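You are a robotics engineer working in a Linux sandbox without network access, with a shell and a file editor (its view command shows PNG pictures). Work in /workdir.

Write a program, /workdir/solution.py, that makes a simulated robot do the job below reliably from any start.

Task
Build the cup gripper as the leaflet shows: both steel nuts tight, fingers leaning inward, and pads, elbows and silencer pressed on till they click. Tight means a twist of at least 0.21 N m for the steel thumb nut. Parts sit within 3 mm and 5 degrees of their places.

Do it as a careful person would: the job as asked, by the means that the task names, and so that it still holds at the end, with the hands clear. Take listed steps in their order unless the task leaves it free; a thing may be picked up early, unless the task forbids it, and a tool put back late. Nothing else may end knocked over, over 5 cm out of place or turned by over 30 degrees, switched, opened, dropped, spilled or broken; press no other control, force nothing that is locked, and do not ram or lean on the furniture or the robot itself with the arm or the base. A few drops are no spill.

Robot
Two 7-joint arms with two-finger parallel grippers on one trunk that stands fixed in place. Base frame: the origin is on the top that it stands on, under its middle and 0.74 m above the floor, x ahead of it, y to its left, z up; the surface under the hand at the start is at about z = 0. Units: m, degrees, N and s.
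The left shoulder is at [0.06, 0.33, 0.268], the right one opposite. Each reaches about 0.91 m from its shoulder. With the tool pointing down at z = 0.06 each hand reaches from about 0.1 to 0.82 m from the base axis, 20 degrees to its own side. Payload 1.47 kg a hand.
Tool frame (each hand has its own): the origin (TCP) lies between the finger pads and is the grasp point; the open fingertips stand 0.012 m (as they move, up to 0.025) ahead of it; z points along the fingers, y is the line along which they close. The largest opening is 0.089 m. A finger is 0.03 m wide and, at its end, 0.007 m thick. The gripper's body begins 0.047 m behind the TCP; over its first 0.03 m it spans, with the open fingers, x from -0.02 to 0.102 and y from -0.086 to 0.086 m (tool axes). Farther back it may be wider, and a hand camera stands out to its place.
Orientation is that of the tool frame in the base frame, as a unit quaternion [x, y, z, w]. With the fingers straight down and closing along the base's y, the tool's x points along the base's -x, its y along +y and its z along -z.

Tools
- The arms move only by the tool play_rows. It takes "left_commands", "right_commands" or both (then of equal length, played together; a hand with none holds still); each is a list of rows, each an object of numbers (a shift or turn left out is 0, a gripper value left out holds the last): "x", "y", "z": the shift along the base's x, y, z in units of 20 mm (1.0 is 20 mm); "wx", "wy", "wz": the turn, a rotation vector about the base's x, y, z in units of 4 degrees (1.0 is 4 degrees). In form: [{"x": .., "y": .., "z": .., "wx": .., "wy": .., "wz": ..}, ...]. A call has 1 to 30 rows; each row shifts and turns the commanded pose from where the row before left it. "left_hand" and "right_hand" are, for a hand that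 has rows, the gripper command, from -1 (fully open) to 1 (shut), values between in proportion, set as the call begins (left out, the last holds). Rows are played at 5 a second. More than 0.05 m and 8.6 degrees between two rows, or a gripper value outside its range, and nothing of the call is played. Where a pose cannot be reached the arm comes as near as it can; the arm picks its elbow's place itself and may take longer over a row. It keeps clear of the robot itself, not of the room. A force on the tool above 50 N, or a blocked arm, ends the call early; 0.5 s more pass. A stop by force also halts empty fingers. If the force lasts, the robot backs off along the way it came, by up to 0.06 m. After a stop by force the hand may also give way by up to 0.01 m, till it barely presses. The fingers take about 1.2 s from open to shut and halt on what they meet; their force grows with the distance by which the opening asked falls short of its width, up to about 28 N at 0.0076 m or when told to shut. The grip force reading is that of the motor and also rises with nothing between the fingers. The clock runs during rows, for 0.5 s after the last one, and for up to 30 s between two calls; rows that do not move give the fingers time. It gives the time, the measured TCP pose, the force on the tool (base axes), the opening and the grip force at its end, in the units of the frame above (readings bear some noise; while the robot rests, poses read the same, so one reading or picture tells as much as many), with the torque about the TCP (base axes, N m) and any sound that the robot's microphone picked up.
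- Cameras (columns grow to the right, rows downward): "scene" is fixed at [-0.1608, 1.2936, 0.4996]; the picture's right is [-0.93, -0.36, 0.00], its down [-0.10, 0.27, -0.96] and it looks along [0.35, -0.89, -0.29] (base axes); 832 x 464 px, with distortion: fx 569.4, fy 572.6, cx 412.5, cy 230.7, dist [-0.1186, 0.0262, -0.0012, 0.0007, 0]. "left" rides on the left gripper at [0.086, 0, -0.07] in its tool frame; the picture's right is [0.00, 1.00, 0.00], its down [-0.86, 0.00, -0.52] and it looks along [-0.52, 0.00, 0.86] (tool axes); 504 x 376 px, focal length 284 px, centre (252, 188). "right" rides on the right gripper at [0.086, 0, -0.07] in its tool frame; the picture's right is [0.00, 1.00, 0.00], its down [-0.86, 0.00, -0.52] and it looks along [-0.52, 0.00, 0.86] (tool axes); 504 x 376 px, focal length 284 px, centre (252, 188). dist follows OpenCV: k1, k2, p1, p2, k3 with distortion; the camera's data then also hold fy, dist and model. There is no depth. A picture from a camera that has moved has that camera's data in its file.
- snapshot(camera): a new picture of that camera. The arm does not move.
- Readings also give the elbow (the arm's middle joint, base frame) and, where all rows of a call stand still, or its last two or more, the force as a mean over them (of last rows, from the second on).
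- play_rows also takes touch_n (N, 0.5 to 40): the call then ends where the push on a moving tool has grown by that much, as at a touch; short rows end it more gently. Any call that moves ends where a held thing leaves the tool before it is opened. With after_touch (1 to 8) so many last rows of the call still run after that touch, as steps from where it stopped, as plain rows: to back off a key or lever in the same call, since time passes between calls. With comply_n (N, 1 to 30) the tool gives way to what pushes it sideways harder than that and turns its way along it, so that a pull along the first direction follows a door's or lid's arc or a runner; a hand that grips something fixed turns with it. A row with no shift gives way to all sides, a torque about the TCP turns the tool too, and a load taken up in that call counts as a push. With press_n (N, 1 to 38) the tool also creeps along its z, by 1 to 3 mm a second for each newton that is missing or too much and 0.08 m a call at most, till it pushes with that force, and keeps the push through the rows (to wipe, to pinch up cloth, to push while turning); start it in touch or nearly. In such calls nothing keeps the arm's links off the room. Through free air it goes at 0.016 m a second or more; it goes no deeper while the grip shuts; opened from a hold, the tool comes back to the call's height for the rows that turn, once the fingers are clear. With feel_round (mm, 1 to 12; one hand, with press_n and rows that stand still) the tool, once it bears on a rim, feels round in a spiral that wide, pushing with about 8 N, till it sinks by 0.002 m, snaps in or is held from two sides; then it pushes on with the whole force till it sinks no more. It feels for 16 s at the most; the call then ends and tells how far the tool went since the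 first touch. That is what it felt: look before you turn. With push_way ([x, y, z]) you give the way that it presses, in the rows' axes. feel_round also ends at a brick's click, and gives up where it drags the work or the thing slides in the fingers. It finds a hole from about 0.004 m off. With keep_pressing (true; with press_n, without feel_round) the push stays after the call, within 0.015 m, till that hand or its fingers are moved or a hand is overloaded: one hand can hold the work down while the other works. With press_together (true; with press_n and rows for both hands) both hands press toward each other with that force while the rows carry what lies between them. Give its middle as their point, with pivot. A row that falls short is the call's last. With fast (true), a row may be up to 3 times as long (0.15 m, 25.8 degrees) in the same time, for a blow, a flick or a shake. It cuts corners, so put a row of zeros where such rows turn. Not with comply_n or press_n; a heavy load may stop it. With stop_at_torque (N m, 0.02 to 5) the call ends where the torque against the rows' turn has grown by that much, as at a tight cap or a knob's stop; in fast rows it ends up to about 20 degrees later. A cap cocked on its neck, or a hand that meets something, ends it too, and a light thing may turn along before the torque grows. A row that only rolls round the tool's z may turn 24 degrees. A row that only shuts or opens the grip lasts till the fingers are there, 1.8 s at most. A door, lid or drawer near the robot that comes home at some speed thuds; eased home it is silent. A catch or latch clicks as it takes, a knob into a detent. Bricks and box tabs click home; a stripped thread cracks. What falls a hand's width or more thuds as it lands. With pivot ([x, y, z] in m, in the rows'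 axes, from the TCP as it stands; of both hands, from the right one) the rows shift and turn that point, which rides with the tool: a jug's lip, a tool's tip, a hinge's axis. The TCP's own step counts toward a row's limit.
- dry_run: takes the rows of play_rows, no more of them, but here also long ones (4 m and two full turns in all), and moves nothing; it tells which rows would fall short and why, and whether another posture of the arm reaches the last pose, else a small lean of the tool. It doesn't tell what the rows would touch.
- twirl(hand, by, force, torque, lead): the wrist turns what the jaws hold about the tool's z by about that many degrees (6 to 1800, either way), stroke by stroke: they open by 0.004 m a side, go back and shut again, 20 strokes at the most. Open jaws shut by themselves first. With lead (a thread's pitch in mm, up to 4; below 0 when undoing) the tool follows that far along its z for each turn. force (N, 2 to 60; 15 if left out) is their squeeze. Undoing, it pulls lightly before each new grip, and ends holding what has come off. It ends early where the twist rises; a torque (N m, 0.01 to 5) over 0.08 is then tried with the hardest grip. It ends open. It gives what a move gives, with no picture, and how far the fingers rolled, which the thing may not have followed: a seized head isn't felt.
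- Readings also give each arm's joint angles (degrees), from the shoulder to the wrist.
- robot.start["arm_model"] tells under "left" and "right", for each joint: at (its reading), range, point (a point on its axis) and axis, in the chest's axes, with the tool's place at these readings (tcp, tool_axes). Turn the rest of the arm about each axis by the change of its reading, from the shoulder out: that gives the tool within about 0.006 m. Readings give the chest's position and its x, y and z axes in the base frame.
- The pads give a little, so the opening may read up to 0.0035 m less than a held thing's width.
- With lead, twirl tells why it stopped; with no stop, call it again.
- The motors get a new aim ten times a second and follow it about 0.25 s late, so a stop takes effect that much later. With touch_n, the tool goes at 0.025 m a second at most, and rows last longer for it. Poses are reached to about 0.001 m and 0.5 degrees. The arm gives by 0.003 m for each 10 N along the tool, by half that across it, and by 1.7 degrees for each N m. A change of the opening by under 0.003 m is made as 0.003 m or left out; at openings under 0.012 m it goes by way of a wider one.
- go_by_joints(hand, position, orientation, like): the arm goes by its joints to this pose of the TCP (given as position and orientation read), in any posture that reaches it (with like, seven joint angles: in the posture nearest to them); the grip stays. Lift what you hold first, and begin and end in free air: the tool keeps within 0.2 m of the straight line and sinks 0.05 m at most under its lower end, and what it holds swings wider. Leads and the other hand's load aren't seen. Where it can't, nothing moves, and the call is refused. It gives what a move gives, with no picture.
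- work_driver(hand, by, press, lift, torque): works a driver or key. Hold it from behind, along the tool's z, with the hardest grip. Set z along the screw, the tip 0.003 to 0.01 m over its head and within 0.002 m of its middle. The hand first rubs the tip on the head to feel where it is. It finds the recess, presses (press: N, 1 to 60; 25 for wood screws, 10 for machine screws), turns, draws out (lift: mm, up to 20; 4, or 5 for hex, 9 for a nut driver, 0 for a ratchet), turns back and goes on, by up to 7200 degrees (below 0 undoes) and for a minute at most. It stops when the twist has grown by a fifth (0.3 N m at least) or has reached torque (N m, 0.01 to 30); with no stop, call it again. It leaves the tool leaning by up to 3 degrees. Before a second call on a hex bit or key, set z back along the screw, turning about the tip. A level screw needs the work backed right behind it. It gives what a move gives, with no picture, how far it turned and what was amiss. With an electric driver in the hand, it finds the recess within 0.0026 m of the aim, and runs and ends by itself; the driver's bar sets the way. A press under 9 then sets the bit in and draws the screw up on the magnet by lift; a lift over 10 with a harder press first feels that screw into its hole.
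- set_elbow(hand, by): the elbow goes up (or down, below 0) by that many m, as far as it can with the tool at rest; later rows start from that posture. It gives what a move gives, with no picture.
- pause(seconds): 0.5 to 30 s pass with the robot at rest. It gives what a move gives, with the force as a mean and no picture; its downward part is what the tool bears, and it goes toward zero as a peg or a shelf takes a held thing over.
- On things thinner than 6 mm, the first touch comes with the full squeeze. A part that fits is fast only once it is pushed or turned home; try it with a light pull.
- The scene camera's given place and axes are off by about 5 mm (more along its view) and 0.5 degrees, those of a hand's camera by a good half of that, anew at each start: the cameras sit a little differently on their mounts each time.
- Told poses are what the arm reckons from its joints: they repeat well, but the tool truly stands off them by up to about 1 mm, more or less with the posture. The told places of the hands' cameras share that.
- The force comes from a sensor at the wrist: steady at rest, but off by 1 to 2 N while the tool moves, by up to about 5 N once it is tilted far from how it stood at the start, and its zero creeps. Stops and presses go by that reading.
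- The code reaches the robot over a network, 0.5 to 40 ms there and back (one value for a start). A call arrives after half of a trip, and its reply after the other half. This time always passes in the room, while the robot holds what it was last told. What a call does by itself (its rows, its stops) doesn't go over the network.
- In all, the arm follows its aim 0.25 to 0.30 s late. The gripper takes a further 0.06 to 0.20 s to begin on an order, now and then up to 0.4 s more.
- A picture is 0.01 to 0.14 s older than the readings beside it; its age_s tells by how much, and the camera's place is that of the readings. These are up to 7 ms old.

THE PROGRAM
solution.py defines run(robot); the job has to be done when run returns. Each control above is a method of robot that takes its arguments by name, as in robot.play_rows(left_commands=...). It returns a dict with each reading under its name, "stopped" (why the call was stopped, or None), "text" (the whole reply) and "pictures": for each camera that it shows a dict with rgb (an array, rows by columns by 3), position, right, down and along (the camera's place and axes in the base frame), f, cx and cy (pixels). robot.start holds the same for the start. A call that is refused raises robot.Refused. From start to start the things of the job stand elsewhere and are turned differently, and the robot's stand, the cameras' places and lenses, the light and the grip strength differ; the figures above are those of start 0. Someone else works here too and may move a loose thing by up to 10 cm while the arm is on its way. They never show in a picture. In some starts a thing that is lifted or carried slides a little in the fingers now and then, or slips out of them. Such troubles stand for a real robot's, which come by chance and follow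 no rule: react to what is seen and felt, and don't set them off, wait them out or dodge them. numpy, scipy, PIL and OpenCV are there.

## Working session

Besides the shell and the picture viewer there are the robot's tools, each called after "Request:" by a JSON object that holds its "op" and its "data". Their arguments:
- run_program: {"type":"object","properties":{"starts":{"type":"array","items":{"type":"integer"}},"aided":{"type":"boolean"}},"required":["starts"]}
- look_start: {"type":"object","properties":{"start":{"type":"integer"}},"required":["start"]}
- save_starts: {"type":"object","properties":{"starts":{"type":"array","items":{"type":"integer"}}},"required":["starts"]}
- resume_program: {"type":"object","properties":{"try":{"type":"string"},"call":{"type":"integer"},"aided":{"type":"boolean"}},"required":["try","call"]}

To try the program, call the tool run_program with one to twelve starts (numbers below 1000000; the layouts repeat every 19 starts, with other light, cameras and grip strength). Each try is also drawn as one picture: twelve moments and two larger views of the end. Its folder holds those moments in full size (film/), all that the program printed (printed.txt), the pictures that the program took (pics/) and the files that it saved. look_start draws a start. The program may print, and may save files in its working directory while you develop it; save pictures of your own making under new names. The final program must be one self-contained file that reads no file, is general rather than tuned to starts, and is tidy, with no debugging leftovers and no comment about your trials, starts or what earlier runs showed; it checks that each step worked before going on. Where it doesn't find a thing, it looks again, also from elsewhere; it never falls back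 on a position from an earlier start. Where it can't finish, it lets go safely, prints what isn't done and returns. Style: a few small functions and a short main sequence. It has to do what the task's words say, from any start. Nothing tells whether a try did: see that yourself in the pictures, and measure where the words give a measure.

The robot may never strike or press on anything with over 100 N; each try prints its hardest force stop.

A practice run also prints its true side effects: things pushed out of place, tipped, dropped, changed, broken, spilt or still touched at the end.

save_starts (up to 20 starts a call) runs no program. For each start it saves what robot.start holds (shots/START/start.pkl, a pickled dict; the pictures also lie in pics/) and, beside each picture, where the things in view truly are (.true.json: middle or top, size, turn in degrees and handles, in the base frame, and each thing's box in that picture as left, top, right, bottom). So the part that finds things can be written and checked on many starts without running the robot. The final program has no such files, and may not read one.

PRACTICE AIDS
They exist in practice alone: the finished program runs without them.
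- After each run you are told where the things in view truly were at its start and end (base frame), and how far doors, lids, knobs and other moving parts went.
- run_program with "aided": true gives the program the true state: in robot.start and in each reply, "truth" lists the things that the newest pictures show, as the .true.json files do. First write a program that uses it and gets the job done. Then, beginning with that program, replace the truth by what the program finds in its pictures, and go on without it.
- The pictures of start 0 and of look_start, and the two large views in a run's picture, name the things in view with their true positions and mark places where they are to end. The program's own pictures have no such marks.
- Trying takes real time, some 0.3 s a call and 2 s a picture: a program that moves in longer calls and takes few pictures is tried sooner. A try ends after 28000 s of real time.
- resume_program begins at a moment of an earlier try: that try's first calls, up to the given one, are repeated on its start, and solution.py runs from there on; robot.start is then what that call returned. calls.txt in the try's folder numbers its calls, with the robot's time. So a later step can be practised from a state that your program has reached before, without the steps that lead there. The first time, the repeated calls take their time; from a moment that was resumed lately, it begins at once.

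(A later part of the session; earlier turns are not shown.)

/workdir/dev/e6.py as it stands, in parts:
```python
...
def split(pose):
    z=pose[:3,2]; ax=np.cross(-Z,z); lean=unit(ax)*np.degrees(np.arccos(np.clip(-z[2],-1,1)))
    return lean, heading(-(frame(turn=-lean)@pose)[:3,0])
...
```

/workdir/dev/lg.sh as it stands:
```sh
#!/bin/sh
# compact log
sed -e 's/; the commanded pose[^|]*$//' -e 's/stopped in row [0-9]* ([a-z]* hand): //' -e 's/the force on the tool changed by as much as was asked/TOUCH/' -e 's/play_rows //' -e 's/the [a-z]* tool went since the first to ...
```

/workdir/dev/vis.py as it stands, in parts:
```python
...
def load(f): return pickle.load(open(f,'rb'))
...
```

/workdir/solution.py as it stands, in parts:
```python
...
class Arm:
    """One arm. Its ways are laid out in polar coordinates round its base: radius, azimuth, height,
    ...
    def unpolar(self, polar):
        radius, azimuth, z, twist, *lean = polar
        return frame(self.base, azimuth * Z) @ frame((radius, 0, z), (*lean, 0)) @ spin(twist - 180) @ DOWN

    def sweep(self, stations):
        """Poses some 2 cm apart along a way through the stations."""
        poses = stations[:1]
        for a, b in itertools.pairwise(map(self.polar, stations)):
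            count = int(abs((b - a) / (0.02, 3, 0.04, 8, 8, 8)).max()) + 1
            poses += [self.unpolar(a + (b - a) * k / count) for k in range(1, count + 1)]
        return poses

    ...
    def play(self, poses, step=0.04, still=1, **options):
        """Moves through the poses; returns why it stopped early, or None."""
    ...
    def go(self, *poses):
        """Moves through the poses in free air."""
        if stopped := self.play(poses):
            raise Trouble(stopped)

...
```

Request:
{"op": "run_program", "data": {"starts": [22,29,35,0], "aided": true}}

```text
start 22: the program ran to its end; ended at 1595 s after 833 calls; force stops 0; side effects: none; picture: runs/018_start22/film.png
truly, at the start (base frame, m): wedge piston middle [0.274, 0.233, 0.024], turned 55.0 degrees; sliding jaw middle [0.152, -0.221, 0.021], turned 142.0 degrees; cup finger middle [0.272, -0.173, 0.038], turned -81.0 degrees; sliding jaw middle [0.263, -0.278, 0.021], turned 62.0 degrees; cup finger middle [0.411, -0.276, 0.038], turned -118.0 degrees; guide cover middle [0.384, 0.021, 0.006], turned 97.0 degrees; finger pad middle [0.164, -0.117, 0.013], turned -85.0 degrees; finger pad middle [0.157, -0.04, 0.013], turned -145.0 degrees; steel thumb nut middle [0.398, -0.173, 0.011], turned 113.0 degrees; air elbow middle [0.163, 0.226, 0.007], turned -72.0 degrees; steel thumb nut middle [0.168, -0.342, 0.011], turned -105.0 degrees; air elbow middle [0.155, 0.113, 0.007], turned -35.0 degrees; air silencer middle [0.39, 0.258, 0.01], turned 51.0 degrees; gripper leaflet middle [0.563, -0.131, 0.133], turned -88.0 degrees; gripper housing middle [0.238, 0.035, 0.032], turned -90.0 degrees; cavity half middle [0.292, 0.437, 0.044], turned -90.0 degrees
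truly, at the end (base frame, m): wedge piston middle [0.256, 0.035, 0.03], turned 10.0 degrees; sliding jaw middle [0.256, 0.074, 0.045], turned 90.0 degrees; cup finger middle [0.256, 0.077, 0.092], turned 90.0 degrees; sliding jaw middle [0.257, -0.004, 0.045], turned -90.0 degrees; cup finger middle [0.256, -0.007, 0.092], turned -90.0 degrees; guide cover middle [0.256, 0.035, 0.042], turned 90.0 degrees; finger pad middle [0.256, 0.002, 0.125], turned -69.0 degrees; finger pad middle [0.256, 0.069, 0.125], turned -130.0 degrees; steel thumb nut middle [0.257, -0.065, 0.058], turned 120.0 degrees; air elbow middle [0.202, 0.084, 0.03], turned -99.0 degrees; steel thumb nut middle [0.256, 0.135, 0.058], turned 128.0 degrees; air elbow middle [0.203, -0.013, 0.03], turned -92.0 degrees; air silencer middle [0.206, 0.035, 0.034], turned -137.0 degrees; core pin middle [0.357, 0.675, 0.072], turned -90.0 degrees; guide bush middle [0.357, 0.625, 0.05], turned -90.0 degrees; core pin middle [0.357, 0.725, 0.072], turned -90.0 degrees
piston: the fingers missed the piston
silencer: stopped in row 17 (left hand): the held thing left the tool; the commanded pose is now the measured one
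left elbow: the left arm fell short of its aim
The gripper is built.

start 29: the program ran to its end; ended at 1785 s after 821 calls; force stops 0; side effects: none; picture: runs/018_start29/film.png
truly, at the start (base frame, m): wedge piston middle [0.366, 0.156, 0.024], turned 62.0 degrees; sliding jaw middle [0.195, -0.176, 0.021], turned 155.0 degrees; cup finger middle [0.215, -0.406, 0.038], turned -124.0 degrees; sliding jaw middle [0.467, -0.391, 0.021], turned 31.0 degrees; cup finger middle [0.122, -0.237, 0.038], turned -66.0 degrees; guide cover middle [0.348, -0.001, 0.006], turned -89.0 degrees; finger pad middle [0.153, -0.109, 0.013], turned 52.0 degrees; finger pad middle [0.416, -0.117, 0.013], turned -173.0 degrees; steel thumb nut middle [0.368, -0.178, 0.011], turned 28.0 degrees; air elbow middle [0.252, 0.146, 0.007], turned 121.0 degrees; steel thumb nut middle [0.329, -0.354, 0.011], turned 113.0 degrees; air elbow middle [0.184, 0.19, 0.007], turned -169.0 degrees; air silencer middle [0.108, 0.016, 0.01], turned -122.0 degrees; gripper leaflet middle [0.565, -0.022, 0.133], turned -90.0 degrees; gripper housing middle [0.238, -0.015, 0.032], turned -90.0 degrees; cavity half middle [0.387, 0.387, 0.044], turned -90.0 degrees
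truly, at the end (base frame, m): wedge piston middle [0.257, -0.015, 0.03], turned 33.0 degrees; sliding jaw middle [0.257, -0.055, 0.045], turned -90.0 degrees; cup finger middle [0.257, -0.057, 0.092], turned -90.0 degrees; sliding jaw middle [0.257, 0.025, 0.045], turned 91.0 degrees; cup finger middle [0.122, -0.237, 0.038], turned -66.0 degrees; guide cover middle [0.257, -0.015, 0.042], turned -90.0 degrees; finger pad middle [0.153, -0.109, 0.013], turned 52.0 degrees; finger pad middle [0.416, -0.117, 0.013], turned -173.0 degrees; steel thumb nut middle [0.257, -0.115, 0.058], turned 21.0 degrees; air elbow middle [0.203, -0.063, 0.03], turned -100.0 degrees; steel thumb nut middle [0.257, 0.085, 0.058], turned 152.0 degrees; air elbow middle [0.203, 0.033, 0.031], turned -92.0 degrees; air silencer middle [0.207, -0.015, 0.034], turned -69.0 degrees; core pin middle [0.357, 0.625, 0.072], turned -90.0 degrees; core pin middle [0.357, 0.675, 0.072], turned -90.0 degrees; guide bush middle [0.357, 0.575, 0.05], turned -90.0 degrees
silencer: no arm can carry the silencer
left finger: the left arm fell short of its aim
left finger: the left arm fell short of its aim
left finger: the left arm fell short of its aim
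left finger: the left arm fell short of its aim
left finger: the left arm fell short of its aim
left finger: the left arm fell short of its aim
Not done: left finger, right pad, left pad

start 35: the program ran to its end; ended at 2247 s after 1134 calls; force stops 0; side effects: none; picture: runs/018_start35/film.png
truly, at the start (base frame, m): wedge piston middle [0.187, 0.278, 0.024], turned 151.0 degrees; sliding jaw middle [0.106, 0.067, 0.021], turned -69.0 degrees; cup finger middle [0.341, -0.059, 0.038], turned -133.0 degrees; sliding jaw middle [0.103, -0.046, 0.021], turned -4.0 degrees; cup finger middle [0.253, -0.308, 0.038], turned -108.0 degrees; guide cover middle [0.392, 0.118, 0.006], turned -98.0 degrees; finger pad middle [0.337, -0.28, 0.013], turned 125.0 degrees; finger pad middle [0.555, -0.299, 0.013], turned -178.0 degrees; steel thumb nut middle [0.157, -0.208, 0.011], turned 176.0 degrees; air elbow middle [0.301, 0.287, 0.007], turned 162.0 degrees; steel thumb nut middle [0.226, -0.412, 0.011], turned 6.0 degrees; air elbow middle [0.153, 0.159, 0.007], turned 107.0 degrees; air silencer middle [0.084, 0.216, 0.01], turned 67.0 degrees; gripper leaflet middle [0.565, 0.035, 0.133], turned -90.0 degrees; cavity half middle [0.387, 0.437, 0.044], turned -90.0 degrees; cavity half middle [0.292, 0.437, 0.044], turned -90.0 degrees
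truly, at the end (base frame, m): wedge piston middle [0.256, 0.035, 0.03], turned -179.0 degrees; sliding jaw middle [0.257, -0.005, 0.045], turned -90.0 degrees; cup finger middle [0.257, -0.007, 0.092], turned -90.0 degrees; sliding jaw middle [0.256, 0.075, 0.045], turned 90.0 degrees; cup finger middle [0.253, -0.308, 0.038], turned -108.0 degrees; guide cover middle [0.256, 0.035, 0.042], turned -90.0 degrees; finger pad middle [0.337, -0.28, 0.013], turned 125.0 degrees; finger pad middle [0.555, -0.299, 0.013], turned -178.0 degrees; steel thumb nut middle [0.256, 0.135, 0.058], turned -173.0 degrees; air elbow middle [0.202, 0.083, 0.03], turned -95.0 degrees; steel thumb nut middle [0.257, -0.065, 0.058], turned -32.0 degrees; air elbow middle [0.203, -0.013, 0.03], turned -95.0 degrees; air silencer middle [0.206, 0.035, 0.034], turned 115.0 degrees; core pin middle [0.357, 0.675, 0.072], turned -90.0 degrees; guide bush middle [0.357, 0.625, 0.05], turned -90.0 degrees; core pin middle [0.357, 0.725, 0.072], turned -90.0 degrees
silencer: the left arm fell short of its aim
silencer: stopped in row 14 (left hand): the arm was blocked (forearm on something outside); the commanded pose is now the measured one
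silencer: stopped in row 16 (left hand): the arm was blocked (forearm on something outside); the commanded pose is now the measured one
silencer: stopped in row 22 (left hand): the arm was blocked (forearm on something outside); the commanded pose is now the measured one
left finger: the left arm fell short of its aim
left finger: the left arm fell short of its aim
left finger: the left arm fell short of its aim
left finger: the left arm fell short of its aim
left finger: the left arm fell short of its aim
left finger: the left arm fell short of its aim
Not done: left finger, right pad, left pad

start 0: the program ran to its end; ended at 1275 s after 626 calls; force stops 0; side effects: none; picture: runs/018_start0/film.png
truly, at the start (base frame, m): wedge piston middle [0.397, 0.438, 0.024], turned -155.0 degrees; cup finger middle [0.395, -0.035, 0.038], turned 47.0 degrees; sliding jaw middle [0.445, -0.237, 0.021], turned 122.0 degrees; cup finger middle [0.15, 0.24, 0.038], turned 120.0 degrees; guide cover middle [0.391, 0.18, 0.006], turned 91.0 degrees; finger pad middle [0.45, -0.155, 0.013], turned -9.0 degrees; finger pad middle [0.07, -0.155, 0.013], turned 40.0 degrees; steel thumb nut middle [0.286, -0.097, 0.011], turned 131.0 degrees; air elbow middle [0.194, 0.233, 0.007], turned 171.0 degrees; steel thumb nut middle [0.354, -0.102, 0.011], turned -20.0 degrees; air elbow middle [0.483, 0.407, 0.007], turned -142.0 degrees; air silencer middle [0.308, 0.433, 0.01], turned -114.0 degrees; cavity half middle [0.437, 0.586, 0.044], turned -90.0 degrees; gripper leaflet middle [0.592, 0.116, 0.133], turned -89.0 degrees; cavity half middle [0.342, 0.586, 0.044], turned -90.0 degrees; cavity half middle [0.437, 0.662, 0.044], turned 90.0 degrees
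truly, at the end (base frame, m): wedge piston middle [0.307, 0.185, 0.03], turned 116.0 degrees; sliding jaw middle [0.306, 0.224, 0.045], turned 90.0 degrees; cup finger middle [0.395, -0.035, 0.038], turned 47.0 degrees; sliding jaw middle [0.307, 0.145, 0.045], turned -90.0 degrees; cup finger middle [0.15, 0.24, 0.038], turned 120.0 degrees; guide cover middle [0.306, 0.185, 0.042], turned 90.0 degrees; finger pad middle [0.45, -0.155, 0.013], turned -9.0 degrees; finger pad middle [0.07, -0.155, 0.013], turned 40.0 degrees; steel thumb nut middle [0.306, 0.285, 0.058], turned 158.0 degrees; air elbow middle [0.144, 0.103, 0.007], turned 142.0 degrees; steel thumb nut middle [0.307, 0.085, 0.058], turned -11.0 degrees; air elbow middle [0.253, 0.137, 0.03], turned -93.0 degrees; air silencer middle [0.257, 0.185, 0.034], turned 16.0 degrees; cavity half middle [0.342, 0.586, 0.044], turned -90.0 degrees; cavity half middle [0.342, 0.662, 0.044], turned 90.0 degrees; cavity half middle [0.437, 0.586, 0.044], turned -90.0 degrees
left jaw: stopped in row 3 (right hand): the held thing left the tool; the commanded pose is now the measured one
Not done: left elbow, right finger, left finger, right pad, left pad
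```

```bash
cd /workdir; cat > dev/tr.sh <<'E'
#!/bin/bash
# troubles with context: tr.sh RUN START [before]
/workdir/dev/lg.sh $1 $2 ${4:-270} | grep -v "^ \|^\[.*housing 0.[5-9]\|seat \[\|twirl\|TROUBLE in \(install\|engage\|aim\)" | sed 's/survey hous.*/survey/; s/ [0-9]*s [0-9]* dry//; s/hand out of reach, approached as far as the arm can//' | grep -B${3:-3} "TROUBLE"
E
chmod +x dev/tr.sh; dev/tr.sh 018 22; echo; dev/tr.sh 018 29 | head -22; echo; dev/tr.sh 018 35 2 | head -28; echo;  dev/tr.sh 018 0 4
```

```text
[ 98.4 c48] survey
[ 98.4 c50] move piston [273.6 234.3 23.6] right FINAL w12 pitch 0 skew 0 cost 0.1 pick [603.4 69.3 58. 5.2 -0. 0. ] place [415.2 61.7 63. -1.7 -0.2 -0. ]
[ 136.6 c55] v19 confirm piston True 0.35 [ 0.3 -1. 0. ] [-0. 0. 0.]
[ 144.5 c61] TROUBLE in pick_up the fingers missed the piston
--
[ 890.0 c409] v61 confirm silencer True 0.54 [ 1.1 0.4 -0.1] [-0. 0. 0.2]
[ 898.6 c416] picked True opening 20.0
[ 902.7 c417] {} pos [459.5 225.6 73.7] F [-0.6, -0.1, 0.9] open 0.0 | the held thing left the tool
[ 902.7 c417] TROUBLE in set_down the held thing left the tool
--
[1192.5 c581] move elbow [163.3 226.2 6.8] left stage [353.5 226. 0. ] up=True w25 pitch 55 skew 0 cost 13.1 pick [141.7 -51.6 28.1 76.7 53.5 -12.6] place [324.8 -22.4 31. -37.5 21.3 27.7]
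[1204.3 c586] v88 confirm elbow True 0.67 [ 0.1 0.3 -0. ] [-0. 0. 0.5]
[1205.3 c587] {} pos [147.9 218.6 69.4] F [-0.3, -0.1, 1.2] open 0.0392 | left : row 1 (row 1: the arm would meet the robot's body; short by 0.006 m and 0.0 degrees)
[1205.3 c587] TROUBLE in pick_up the left arm fell short of its aim

[ 685.6 c212] release [ 0.8 -0.1 -1.1]
[ 688.8 c216] done True left nut 0.63 [0.1 1.1 0.7] 
[ 688.8 c216] ===== silencer
[ 688.8 c216] TROUBLE in choose_move no arm can carry the silencer
--
[1210.6 c539] ===== left finger
[1220.5 c543] move finger [ 122.4 -237.5 37.8] left stage [ 409.3 -311.2 0. ] up=True w16 pitch 55 skew 0 cost 4.7 pick [558.8 -82.7 76.6 -73.8 -52.8 -15.3] place [717.2 -62.3 76.6 2.3 2.2 -54.9]
[1232.2 c547] {} pos [ 294.3 -200.4 129.7] F [0.7, 0.1, -0.9] open 0.0307 | left : row 12 (row 12: joint 1 at its end (1 is at the shoulder); short by 0.011 m and 2.0 degrees)
[1232.2 c547] TROUBLE in pick_up the left arm fell short of its aim
[1323.5 c595] survey
[1323.5 c597] move finger [ 121.9 -237.4 37.7] left stage [ 409.3 -311.2 0. ] up=True w16 pitch 55 skew 0 cost 4.7 pick [558.7 -82.7 76.5 -73.7 -52.8 -15.5] place [717.2 -62.3 76.6 2.3 2.2 -54.9]
[1340.3 c601] {} pos [ 296. -201.2 129.3] F [0.5, 0.0, -0.6] open 0.03 | left : row 12 (row 12: joint 1 at its end (1 is at the shoulder); short by 0.013 m and 2.0 degrees)
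[1340.3 c601] TROUBLE in pick_up the left arm fell short of its aim
[1430.8 c649] survey
[1430.8 c651] move finger [ 121.7 -237.6 37.8] left stage [ 409.3 -311.2 0. ] up=True w16 pitch 55 skew 0 cost 4.7 pick [558.8 -82.7 76.6 -73.9 -52.9 -15.2] place [717.2 -62.3 76.6 2.3 2.2 -54.9]
[1447.7 c655] {} pos [ 297.9 -199.3 130.1] F [0.5, 0.0, -1.7] open 0.0297 | left : row 13 (row 13: joint 1 at its end (1 is at the shoulder); short by 0.016 m and 2.0 degrees)
[1447.7 c655] TROUBLE in pick_up the left arm fell short of its aim
[1539.5 c703] survey
[1539.5 c705] move finger [ 122.3 -237.2 38. ] left stage [ 409.3 -311.2 0. ] up=True w16 pitch 55 skew 0 cost 4.7 pick [558.4 -82.7 76.7 -73.7 -52.8 -15.5] place [717.2 -62.3 76.6 2.3 2.2 -54.9]
[1555.8 c709] {} pos [ 295. -201.1 129.3] F [0.2, 0.7, -1.3] open 0.0297 | left : row 11 (row 11: joint 1 at its end (1 is at the shoulder); short by 0.011 m and 2.0 degrees)
[1555.8 c709] TROUBLE in pick_up the left arm fell short of its aim
[1646.6 c757] survey

[ 828.2 c336] picked True opening 19.9
[ 835.4 c338] {'touch_n': 4} pos [373.9 176.5 71.4] F [0.6, -0.2, 0.7] open 0.0199 | left : row 2 (row 2: joint 1, 7 at its end (1 is at the shoulder); short by 0.006 m and 1.0 degrees)
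[ 835.4 c338] TROUBLE in set_down the left arm fell short of its aim
--
[ 968.8 c411] picked True opening 19.6
[ 972.9 c412] {} pos [374.8 145.3 77.1] F [0.8, 0.8, 0.0] open 0.0196 | the left forearm leant on something, up to 37 N / hardest press of base, trunk or arm so far: 36 N / stops so far: 1 / the arm was blocked (forearm on something outside)
[ 972.9 c412] TROUBLE in set_down the arm was blocked (forearm on something outside)
--
[1101.7 c484] picked True opening 19.6
[1106.1 c485] {} pos [376.7 139.3 77.5] F [0.2, 0.8, -0.3] open 0.0196 | the left forearm leant on something, up to 47 N / hardest press of base, trunk or arm so far: 46 N / stops so far: 2 / the arm was blocked (forearm on something outside)
[1106.1 c485] TROUBLE in set_down the arm was blocked (forearm on something outside)
--
[1235.3 c558] picked True opening 19.6
[1241.0 c559] {} pos [375.9 114.1 74.8] F [0.5, 0.7, -0.2] open 0.0196 | the left forearm leant on something, up to 26 N / hardest press of base, trunk or arm so far: 46 N / stops so far: 3 / the arm was blocked (forearm on something outside)
[1241.0 c559] TROUBLE in set_down the arm was blocked (forearm on something outside)
--
[1716.2 c859] {} pos [542.1 43.7 277.5] F [-0.1, 0.1, -0.9] open 0.036 | hardest press of base, trunk or arm so far: 46 N / stops so far: 3
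[1718.0 c860] {} pos [480. -94.4 201.3] F [0.2, 0.4, -0.6] open 0.036 | left : row 5 (row 5: joint 1 at its end (1 is at the shoulder); short by 0.004 m and 0.0 degrees) / hardest press of base, trunk or arm so far: 46 
[1718.0 c860] TROUBLE in pick_up the left arm fell short of its aim
--
[1820.8 c913] {} pos [542.9 44.4 281.3] F [0.4, 1.3, -0.7] open 0.036 | hardest press of base, trunk or arm so far: 46 N / stops so far: 3
[1822.3 c914] {} pos [479.4 -94.8 201.1] F [0.0, 0.9, -1.2] open 0.036 | left : row 5 (row 5: joint 1 at its end (1 is at the shoulder); short by 0.004 m and 0.0 degrees) / hardest press of base, trunk or arm so far: 46
[1822.3 c914] TROUBLE in pick_up the left arm fell short of its aim
--
[1923.9 c967] {} pos [542.8 44.3 276.7] F [0.1, 1.0, -0.7] open 0.0357 | hardest press of base, trunk or arm so far: 46 N / stops so far: 3
[1925.8 c968] {} pos [479.4 -95.7 198.6] F [0.1, 0.7, -0.8] open 0.0357 | left : row 6 (row 6: joint 1 at its end (1 is at the shoulder); short by 0.022 m and 2.0 degrees) / hardest press of base, trunk or arm so far: 4
[1925.8 c968] TROUBLE in pick_up the left arm fell short of its aim
--

[ 196.2 c100] ===== left jaw
[ 196.2 c102] move jaw [161.8 8. 20.1] right FINAL w22 pitch 0 skew 0 cost 1.8 pick [356.6 73.5 39.8 27.3 -0. 0. ] place [611. 66.1 64.4 23.8 -0. 0.1]
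[ 206.1 c107] v25 confirm jaw True 0.55 [0. 0.3 0.3] [-0. -0. -0.1]
[ 214.6 c114] {} pos [161.2 13. 85.3] F [0.0, -0.2, -0.1] open 0.0 | the held thing left the tool
[ 214.6 c114] TROUBLE in pick_up the held thing left the tool
```

```bash
cd /workdir && head -c 600 runs/018_start35/calls.txt; sed -n 412,414p runs/018_start35/calls.txt | cut -c1-300; ls runs/018_start35 | grep -v "^v[0-9]"; ls runs/018_start35/film; python - <<'E'
import pickle,numpy as np
np.set_printoptions(precision=3,suppress=True)
d=pickle.load(open('/workdir/shots/0/start.pkl','rb'))
for s in ('left','right'):
    m=d['arm_model'][s]
    for j in (m['joints'] if 'joints' in m else m): print(s,j)
    print({k:v for k,v in m.items() if k!='joints'})
E
dev/lg.sh 018 35 | grep "move sil"
```

```text
1 6.6 s play_rows
2 10.9 s play_rows
3 17.4 s play_rows
4 23.9 s play_rows
5 24.7 s play_rows
6 25.6 s play_rows
7 26.3 s play_rows
8 27.8 s play_rows
9 27.8 s snapshot
10 30.9 s play_rows
11 30.9 s snapshot
12 34.0 s play_rows
13 34.0 s snapshot
14 37.2 s play_rows
15 37.2 s snapshot
16 40.1 s play_rows
17 40.1 s snapshot
18 44.6 s play_rows
19 44.6 s snapshot
20 47.8 s play_rows
21 47.8 s snapshot
22 50.9 s play_rows
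23 50.9 s snapshot
24 54.2 s play_rows
25 54.2 s snapshot
26 60.7 s play_rows
27 62.8 s play_rows
28 63.8 s play_rows
29 64.5 s play_rows
30 65.8 s play_rows
31 65.8 s snapshot
412 972.9 s play_rows
413 974.4 s play_rows
414 977.9 s play_rows
calls.txt
film
film.png
log.txt
pics
printed.txt
solution.py
00_0s.png
01_45s.png
02_98s.png
03_172s.png
04_270s.png
05_426s.png
06_795s.png
07_1106s.png
08_1368s.png
09_1597s.png
10_1974s.png
11_2247s.png
left at
left range
left point
left axis
left slides
left tcp
left tool_axes
{'at': [-45.54, -14.06, 18.06, 121.77, 4.55, 71.69, 150.57], 'range': [[-175.0, 175.0], [-116.0, 118.0], [-175.0, 175.0], [-3.0, 181.0], [-175.0, 175.0], [-95.0, 178.0], [-175.0, 175.0]], 'point': [[0.06, 0.33, 0.0], [0.06, 0.33, 0.0], [0.0102, 0.2792, 0.2843], [0.0557, 0.3024, 0.2964], [0.363, 0.4687, 0.262], [0.363, 0.4687, 0.262], [0.4292, 0.506, 0.165]], 'axis': [[0.0, 0.0, -1.0], [-0.7137, 0.7004, 0.0], [0.1701, 0.1734, -0.9701], [-0.468, 0.8805, 0.0753], [-0.8268, -0.4664, 0.3145], [-0.4913, 0.871, 0.0], [0.0003, 0.0002, 1.0]], 'slides': [False, False, False, False, False, False, False], 'tcp': [0.4292, 0.506, 0.0152], 'tool_axes': [[-1.0, 0.0, 0.0003], [0.0, 1.0, -0.0002], [-0.0003, -0.0002, -1.0]]}
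right at
right range
right point
right axis
right slides
right tcp
right tool_axes
{'at': [8.19, 14.28, 30.2, 91.58, -7.34, 76.13, -140.62], 'range': [[-175.0, 175.0], [-116.0, 118.0], [-175.0, 175.0], [-3.0, 181.0], [-175.0, 175.0], [-95.0, 178.0], [-175.0, 175.0]], 'point': [[0.06, -0.33, 0.0], [0.06, -0.33, 0.0], [0.1315, -0.3197, 0.284], [0.1713, -0.2873, 0.2728], [0.4488, -0.0723, 0.2653], [0.4488, -0.0723, 0.2653], [0.5076, -0.024, 0.1683]], 'axis': [[0.0, 0.0, 1.0], [-0.1425, 0.9898, 0.0], [0.2442, 0.0352, 0.9691], [-0.6057, 0.786, 0.1241], [0.7503, 0.616, -0.2398], [-0.6345, 0.7729, 0.0001], [-0.0001, 0.0001, -1.0]], 'slides': [False, False, False, False, False, False, False], 'tcp': [0.5075, -0.024, 0.0185], 'tool_axes': [[-1.0, -0.0001, 0.0001], [-0.0001, 1.0, 0.0001], [-0.0001, 0.0001, -1.0]]}
[ 756.3 c297] move silencer [ 83.3 216.5 10.1] left stage [370. 214. 10.] up=False w20 pitch -20 skew 0 cost 17.2 pick [113.9 -77.7 30.7 -35.2 11.5 16.3] place [338.7 -23.7 30.6 113.7 -18.3 -8.1] 2s 2 dry
[ 804.2 c324] move silencer [370. 196. 10.] left stage [372. 196. 0.] up=True w20 pitch -35 skew 0 cost 4.2 pick [341.9 -24.9 31.1 -65.1 31.7 14.8] place [348.4 -26.4 28.1 116.4 49.3 24.5] 3s 2 dry
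[ 942.5 c399] move silencer [367. 195.5 9.7] left stage [376. 86. 0.] up=True w20 pitch -35 skew 0 cost 4.3 pick [339.2 -25.2 30.8 -65.5 31.8 14.5] place [386.7 -35.2 28.1 -54.8 -44.9 -31.7] 3s 2 dry
[1075.5 c472] move silencer [366.7 195.6 9.6] left stage [376. 86. 0.] up=True w20 pitch -35 skew 0 cost 4.3 pick [339. -25.2 30.7 -64.8 31.7 14.9] place [386.7 -35.2 28.1 -54.8 -44.9 -31.7] 3s 2 dry
[1208.9 c546] move silencer [367.3 196.2 9.6] left stage [376. 86. 0.] up=True w20 pitch -35 skew 0 cost 4.3 pick [339.4 -25.1 30.7 -64.6 31.6 15. ] place [386.7 -35.2 28.1 -54.8 -44.9 -31.7] 3s 2 dry
[1346.1 c620] move silencer [366.5 195.5 9.6] left stage [ 446. -270. 0.] up=True w20 pitch -35 skew 0 cost 4.6 pick [338.9 -25.3 30.7 -64.8 31.7 14.9] place [692.4 -57.2 28.1 -2.8 -2.7 -54.9] 3s 2 dry
[1398.6 c646] move silencer [ 446. -270. 18.] right FINAL w20 pitch 0 skew 0 cost 3.0 pick [390.6 8.8 39. 6.2 0. 0. ] place [392.3 68.2 54.9 -68.1 0. -0.1] 0s 2 dry
```

View /workdir/runs/018_start35/film.png

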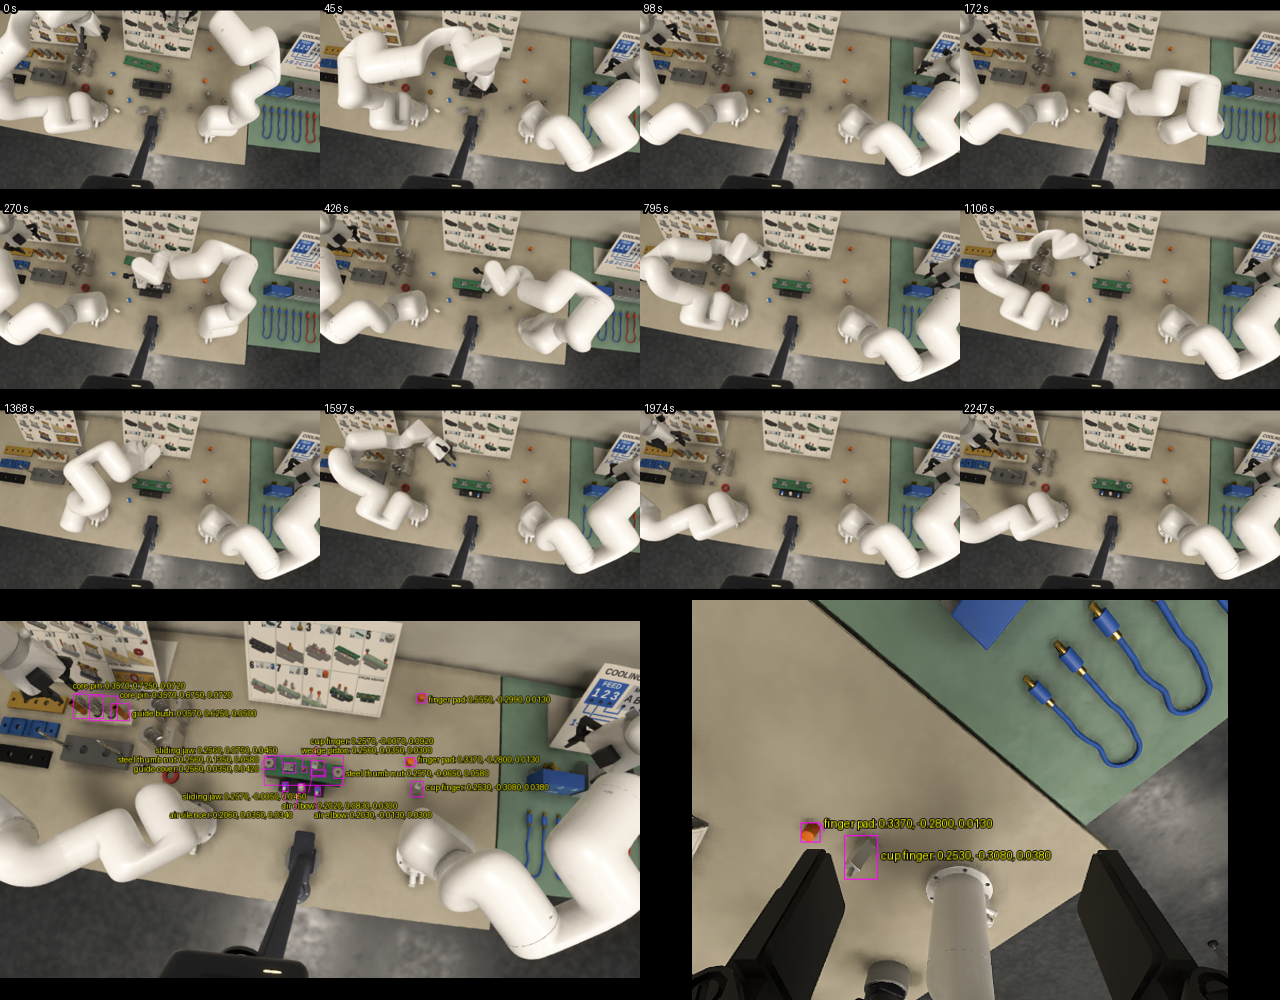

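```bash
cd /workdir && cat > dev/e9.py <<'E'

def run(robot):
    np.set_printoptions(precision=0, suppress=True, linewidth=200)
    f = open('log.txt', 'w', buffering=1)
    arms = [Arm(robot, 'left'), Arm(robot, 'right')]
    for a in arms: a.go(*a.sweep([a.pose, a.home]))
    def show(arm, tag): print(tag, np.array(arm.reply[arm.side + '_joint angles']), np.array(arm.reply[arm.side + '_elbow']) * 1000, f"{arm.reply['time_s']:.0f}", file=f)
    def up(arm):
        arm.reply = robot.set_elbow(hand=arm.side, by=0.3); show(arm, '   up')
    for arm in arms:
      show(arm, 'home'); up(arm); print([l for l in arm.reply['text'].split('\n') if not l.startswith(('left_', 'right_', 'chest', 'truth', 'time'))], file=f)
      for rep in range(2 if arm is arms[0] else 1):
        for p in ((0.4, 0, 0.2, 0, 0, 0), (0.38, 50, 0.15, 0, 0, 0), (0.6, 75, 0.15, 40, 0, 0), (0.38, 50, 0.15, -100, 0, 0), (0.34, 25, 0.2, -65, 32, 15), (0.38, 35, 0.2, -55, -45, -32), (0.38, 50, 0.15, 0, 0, 0), (0.36, -50, 0.34, 0, 0, 0)):
            p = np.array(p) * (1, arm.inward, 1, -arm.inward, -arm.inward, 1)
            s = arm.play(arm.sweep([arm.pose, arm.unpolar(p)])); show(arm, f'{p*[1000,1,1000,1,1,1]} {s or ""}')
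            if rep: up(arm)
    f.close()
E
cat src/*.py dev/e9.py > solution.py
```

```text
(no output)
```

Request:
{"op": "run_program", "data": {"starts": [3]}}

```text
start 3: the program ran to its end; ended at 132 s after 40 calls; force stops 0; side effects: none; picture: runs/019_start3/film.png
truly, at the start (base frame, m): wedge piston middle [0.274, 0.233, 0.024], turned 55.0 degrees; sliding jaw middle [0.152, -0.221, 0.021], turned 142.0 degrees; cup finger middle [0.272, -0.173, 0.038], turned -81.0 degrees; sliding jaw middle [0.263, -0.278, 0.021], turned 62.0 degrees; cup finger middle [0.411, -0.276, 0.038], turned -118.0 degrees; guide cover middle [0.384, 0.021, 0.006], turned 97.0 degrees; finger pad middle [0.164, -0.117, 0.013], turned -85.0 degrees; finger pad middle [0.157, -0.04, 0.013], turned -145.0 degrees; steel thumb nut middle [0.398, -0.173, 0.011], turned 113.0 degrees; air elbow middle [0.163, 0.226, 0.007], turned -72.0 degrees; steel thumb nut middle [0.168, -0.342, 0.011], turned -105.0 degrees; air elbow middle [0.155, 0.113, 0.007], turned -35.0 degrees; air silencer middle [0.39, 0.258, 0.01], turned 51.0 degrees; cavity half middle [0.387, 0.437, 0.044], turned -90.0 degrees; cavity half middle [0.387, 0.512, 0.044], turned 90.0 degrees; cavity half middle [0.292, 0.437, 0.044], turned -90.0 degrees
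truly, at the end (base frame, m): wedge piston middle [0.274, 0.233, 0.024], turned 55.0 degrees; sliding jaw middle [0.152, -0.221, 0.021], turned 142.0 degrees; cup finger middle [0.272, -0.173, 0.038], turned -81.0 degrees; sliding jaw middle [0.263, -0.278, 0.021], turned 62.0 degrees; cup finger middle [0.411, -0.276, 0.038], turned -118.0 degrees; guide cover middle [0.384, 0.021, 0.006], turned 97.0 degrees; finger pad middle [0.164, -0.117, 0.013], turned -85.0 degrees; finger pad middle [0.157, -0.04, 0.013], turned -145.0 degrees; steel thumb nut middle [0.398, -0.173, 0.011], turned 113.0 degrees; air elbow middle [0.163, 0.226, 0.007], turned -72.0 degrees; steel thumb nut middle [0.168, -0.342, 0.011], turned -105.0 degrees; air elbow middle [0.155, 0.113, 0.007], turned -35.0 degrees; air silencer middle [0.39, 0.258, 0.01], turned 51.0 degrees; core pin middle [0.357, 0.675, 0.072], turned -90.0 degrees; guide bush middle [0.357, 0.625, 0.05], turned -90.0 degrees; core pin middle [0.357, 0.725, 0.072], turned -90.0 degrees
```

```bash
cd /workdir && sed 's/\. / /g; s/\.\]/]/g; s/  */ /g' runs/019_start3/log.txt
```

```text
home [-33 -24 -13 121 -5 82 5] [ -6 301 557] 5
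 up [-33 -24 -13 121 -5 82 5] [ -6 301 557] 14
['left hand out of reach, approached as far as the arm can: row 1', 'head pan, tilt: [-9.8, 63.6]']
[400 -0 200 0 0 0] [ -8 -11 8 134 1 58 -2] [ 54 321 566] 18
[380 -50 150 0 0 0] [ 18 -13 31 143 9 49 -7] [ 29 312 564] 23
[600 -75 150 40 0 0] [ 46 35 37 89 -22 64 53] [176 163 485] 26
[ 380 -50 150 -100 0 0] [ 3 -16 46 142 15 50 -112] [ 13 295 560] 31
[340 -25 200 -65 32 15] [-28 -14 67 130 -15 78 -48] [ 38 263 557] 33
[380 -35 200 -55 -45 -32] [ 4 -19 5 154 70 62 -127] [ 12 329 562] 38
[380 -50 150 0 0 0] [ -6 -19 55 142 20 51 -15] [ -1 280 555] 42
[360 50 340 0 0 0] [-57 -23 6 121 2 82 -2] [ 29 272 558] 50
[400 -0 200 0 0 0] [-30 -13 29 134 8 58 -6] [ 53 296 564] 55
 up [-30 -13 29 134 8 58 -6] [ 53 296 564] 56
[380 -50 150 0 0 0] [ -4 -18 53 142 18 51 -14] [ 3 284 557] 60
 up [ 8 -14 42 142 12 50 -9] [ 21 300 562] 61
[600 -75 150 40 0 0] [ 43 36 41 90 -25 64 56] [184 167 484] 64
 up [63 30 15 91 -8 60 45] [135 156 497] 66
[ 380 -50 150 -100 0 0] [ 34 -12 16 143 4 48 -103] [ 44 324 565] 70
 up [ 34 -12 16 143 4 48 -103] [ 44 323 565] 71
[340 -25 200 -65 32 15] [ 21 -5 20 129 -24 81 -40] [ 74 305 564] 74
 up [ 21 -5 20 129 -24 81 -40] [ 74 305 564] 74
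[380 -35 200 -55 -45 -32] [ 47 -24 -34 155 59 48 -119] [ 26 410 553] 80
 up [ 35 -22 -24 154 63 52 -122] [ 21 383 558] 80
[380 -50 150 0 0 0] [ 25 -12 24 142 6 48 -5] [ 38 317 565] 84
 up [ 25 -12 24 142 7 48 -5] [ 38 317 565] 85
[360 50 340 0 0 0] [-24 -25 -21 121 -8 83 8] [-20 314 554] 94
 up [-24 -25 -21 121 -8 83 8] [-20 314 554] 94
home [-22 -25 -22 121 -9 83 9] [ -22 -318 554] 13
 up [-22 -25 -22 120 -9 83 9] [ -21 -318 554] 95
['right hand out of reach, approached as far as the arm can: row 1', 'head pan, tilt: [-9.8, 63.6]']
[400 0 200 -0 -0 0] [ 2 -12 -2 134 -1 57 1] [ 52 -332 566] 100
[380 50 150 -0 -0 0] [ 27 -12 22 142 6 49 -4] [ 40 -318 565] 104
[600 75 150 -40 -0 0] [ 52 32 28 90 -16 62 50] [ 159 -160 492] 107
[380 50 150 100 -0 0] [ 18 -13 31 142 9 49 -107] [ 31 -311 564] 112
[340 25 200 65 -32 15] [ 2 -7 39 130 -22 80 -42] [ 66 -297 564] 115
[380 35 200 55 45 -32] [ 25 -20 -15 154 66 55 -124] [ 18 -364 561] 120
[380 50 150 -0 -0 0] [ 17 -13 32 142 9 49 -7] [ 31 -310 564] 123
[360 -50 340 -0 -0 0] [-33 -24 -14 121 -5 82 5] [ -8 -301 556] 132
```

View /workdir/runs/018_start35/film/07_1106s.png

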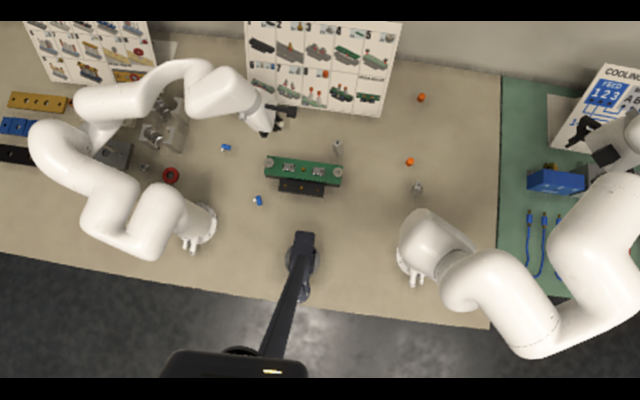

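```bash
cd /workdir && cat build.sh && ls src dev runs && wc -l src/*
```

```text
#!/bin/sh
# ./build.sh dev -> with instrumentation
cd /workdir; cat src/*.py > solution.py; [ "$1" = dev ] && cat dev/debug.py >> solution.py; python -m py_compile solution.py; wc -l solution.py
dev:
cam3r.npy
data.py
debug.py
e1.py
e2.py
e3.py
e4.py
e5.py
e6.py
e7.py
e8.py
e9.py
ed.py
fit2.py
fit3.py
fit4.py
fit5.py
fit6.py
fitdims.py
lg.sh
mont.py
mounts.pkl
off.py
off2.py
plan19.sh
shape0.py
t1.py
t10.py
t11.py
t12.py
t13.py
t14.py
t15.py
t16.py
t17.py
t18.py
t19.py
t2.py
t20.py
t21.py
t3.py
t4.py
t5.py
t6.py
t7.py
t8.py
t9.py
tr.sh
vis.py
xlib.py

runs:
002_start0
003_start3
004_start3
005_start3
006_start3
007_start2
008_start0
008_start2
009_start20
009_start22
009_start23
009_start24
009_start25
009_start26
009_start27
009_start28
009_start29
010_start30
010_start31
010_start32
010_start33
010_start34
010_start35
010_start36
010_start37
011_start3
012_start3
013_start22
014_start22
014_start34
015_start3
016_start34
017_start22
017_start34
018_start0
018_start22
018_start29
018_start35
019_start3

src:
a_geometry.py
b_parts.py
c_vision.py
d_motion.py
e_bench.py
f_plan.py
g_job.py
  172 src/a_geometry.py
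  166 src/b_parts.py
  379 src/c_vision.py
  151 src/d_motion.py
  142 src/e_bench.py
  152 src/f_plan.py
  243 src/g_job.py
 1405 total
```

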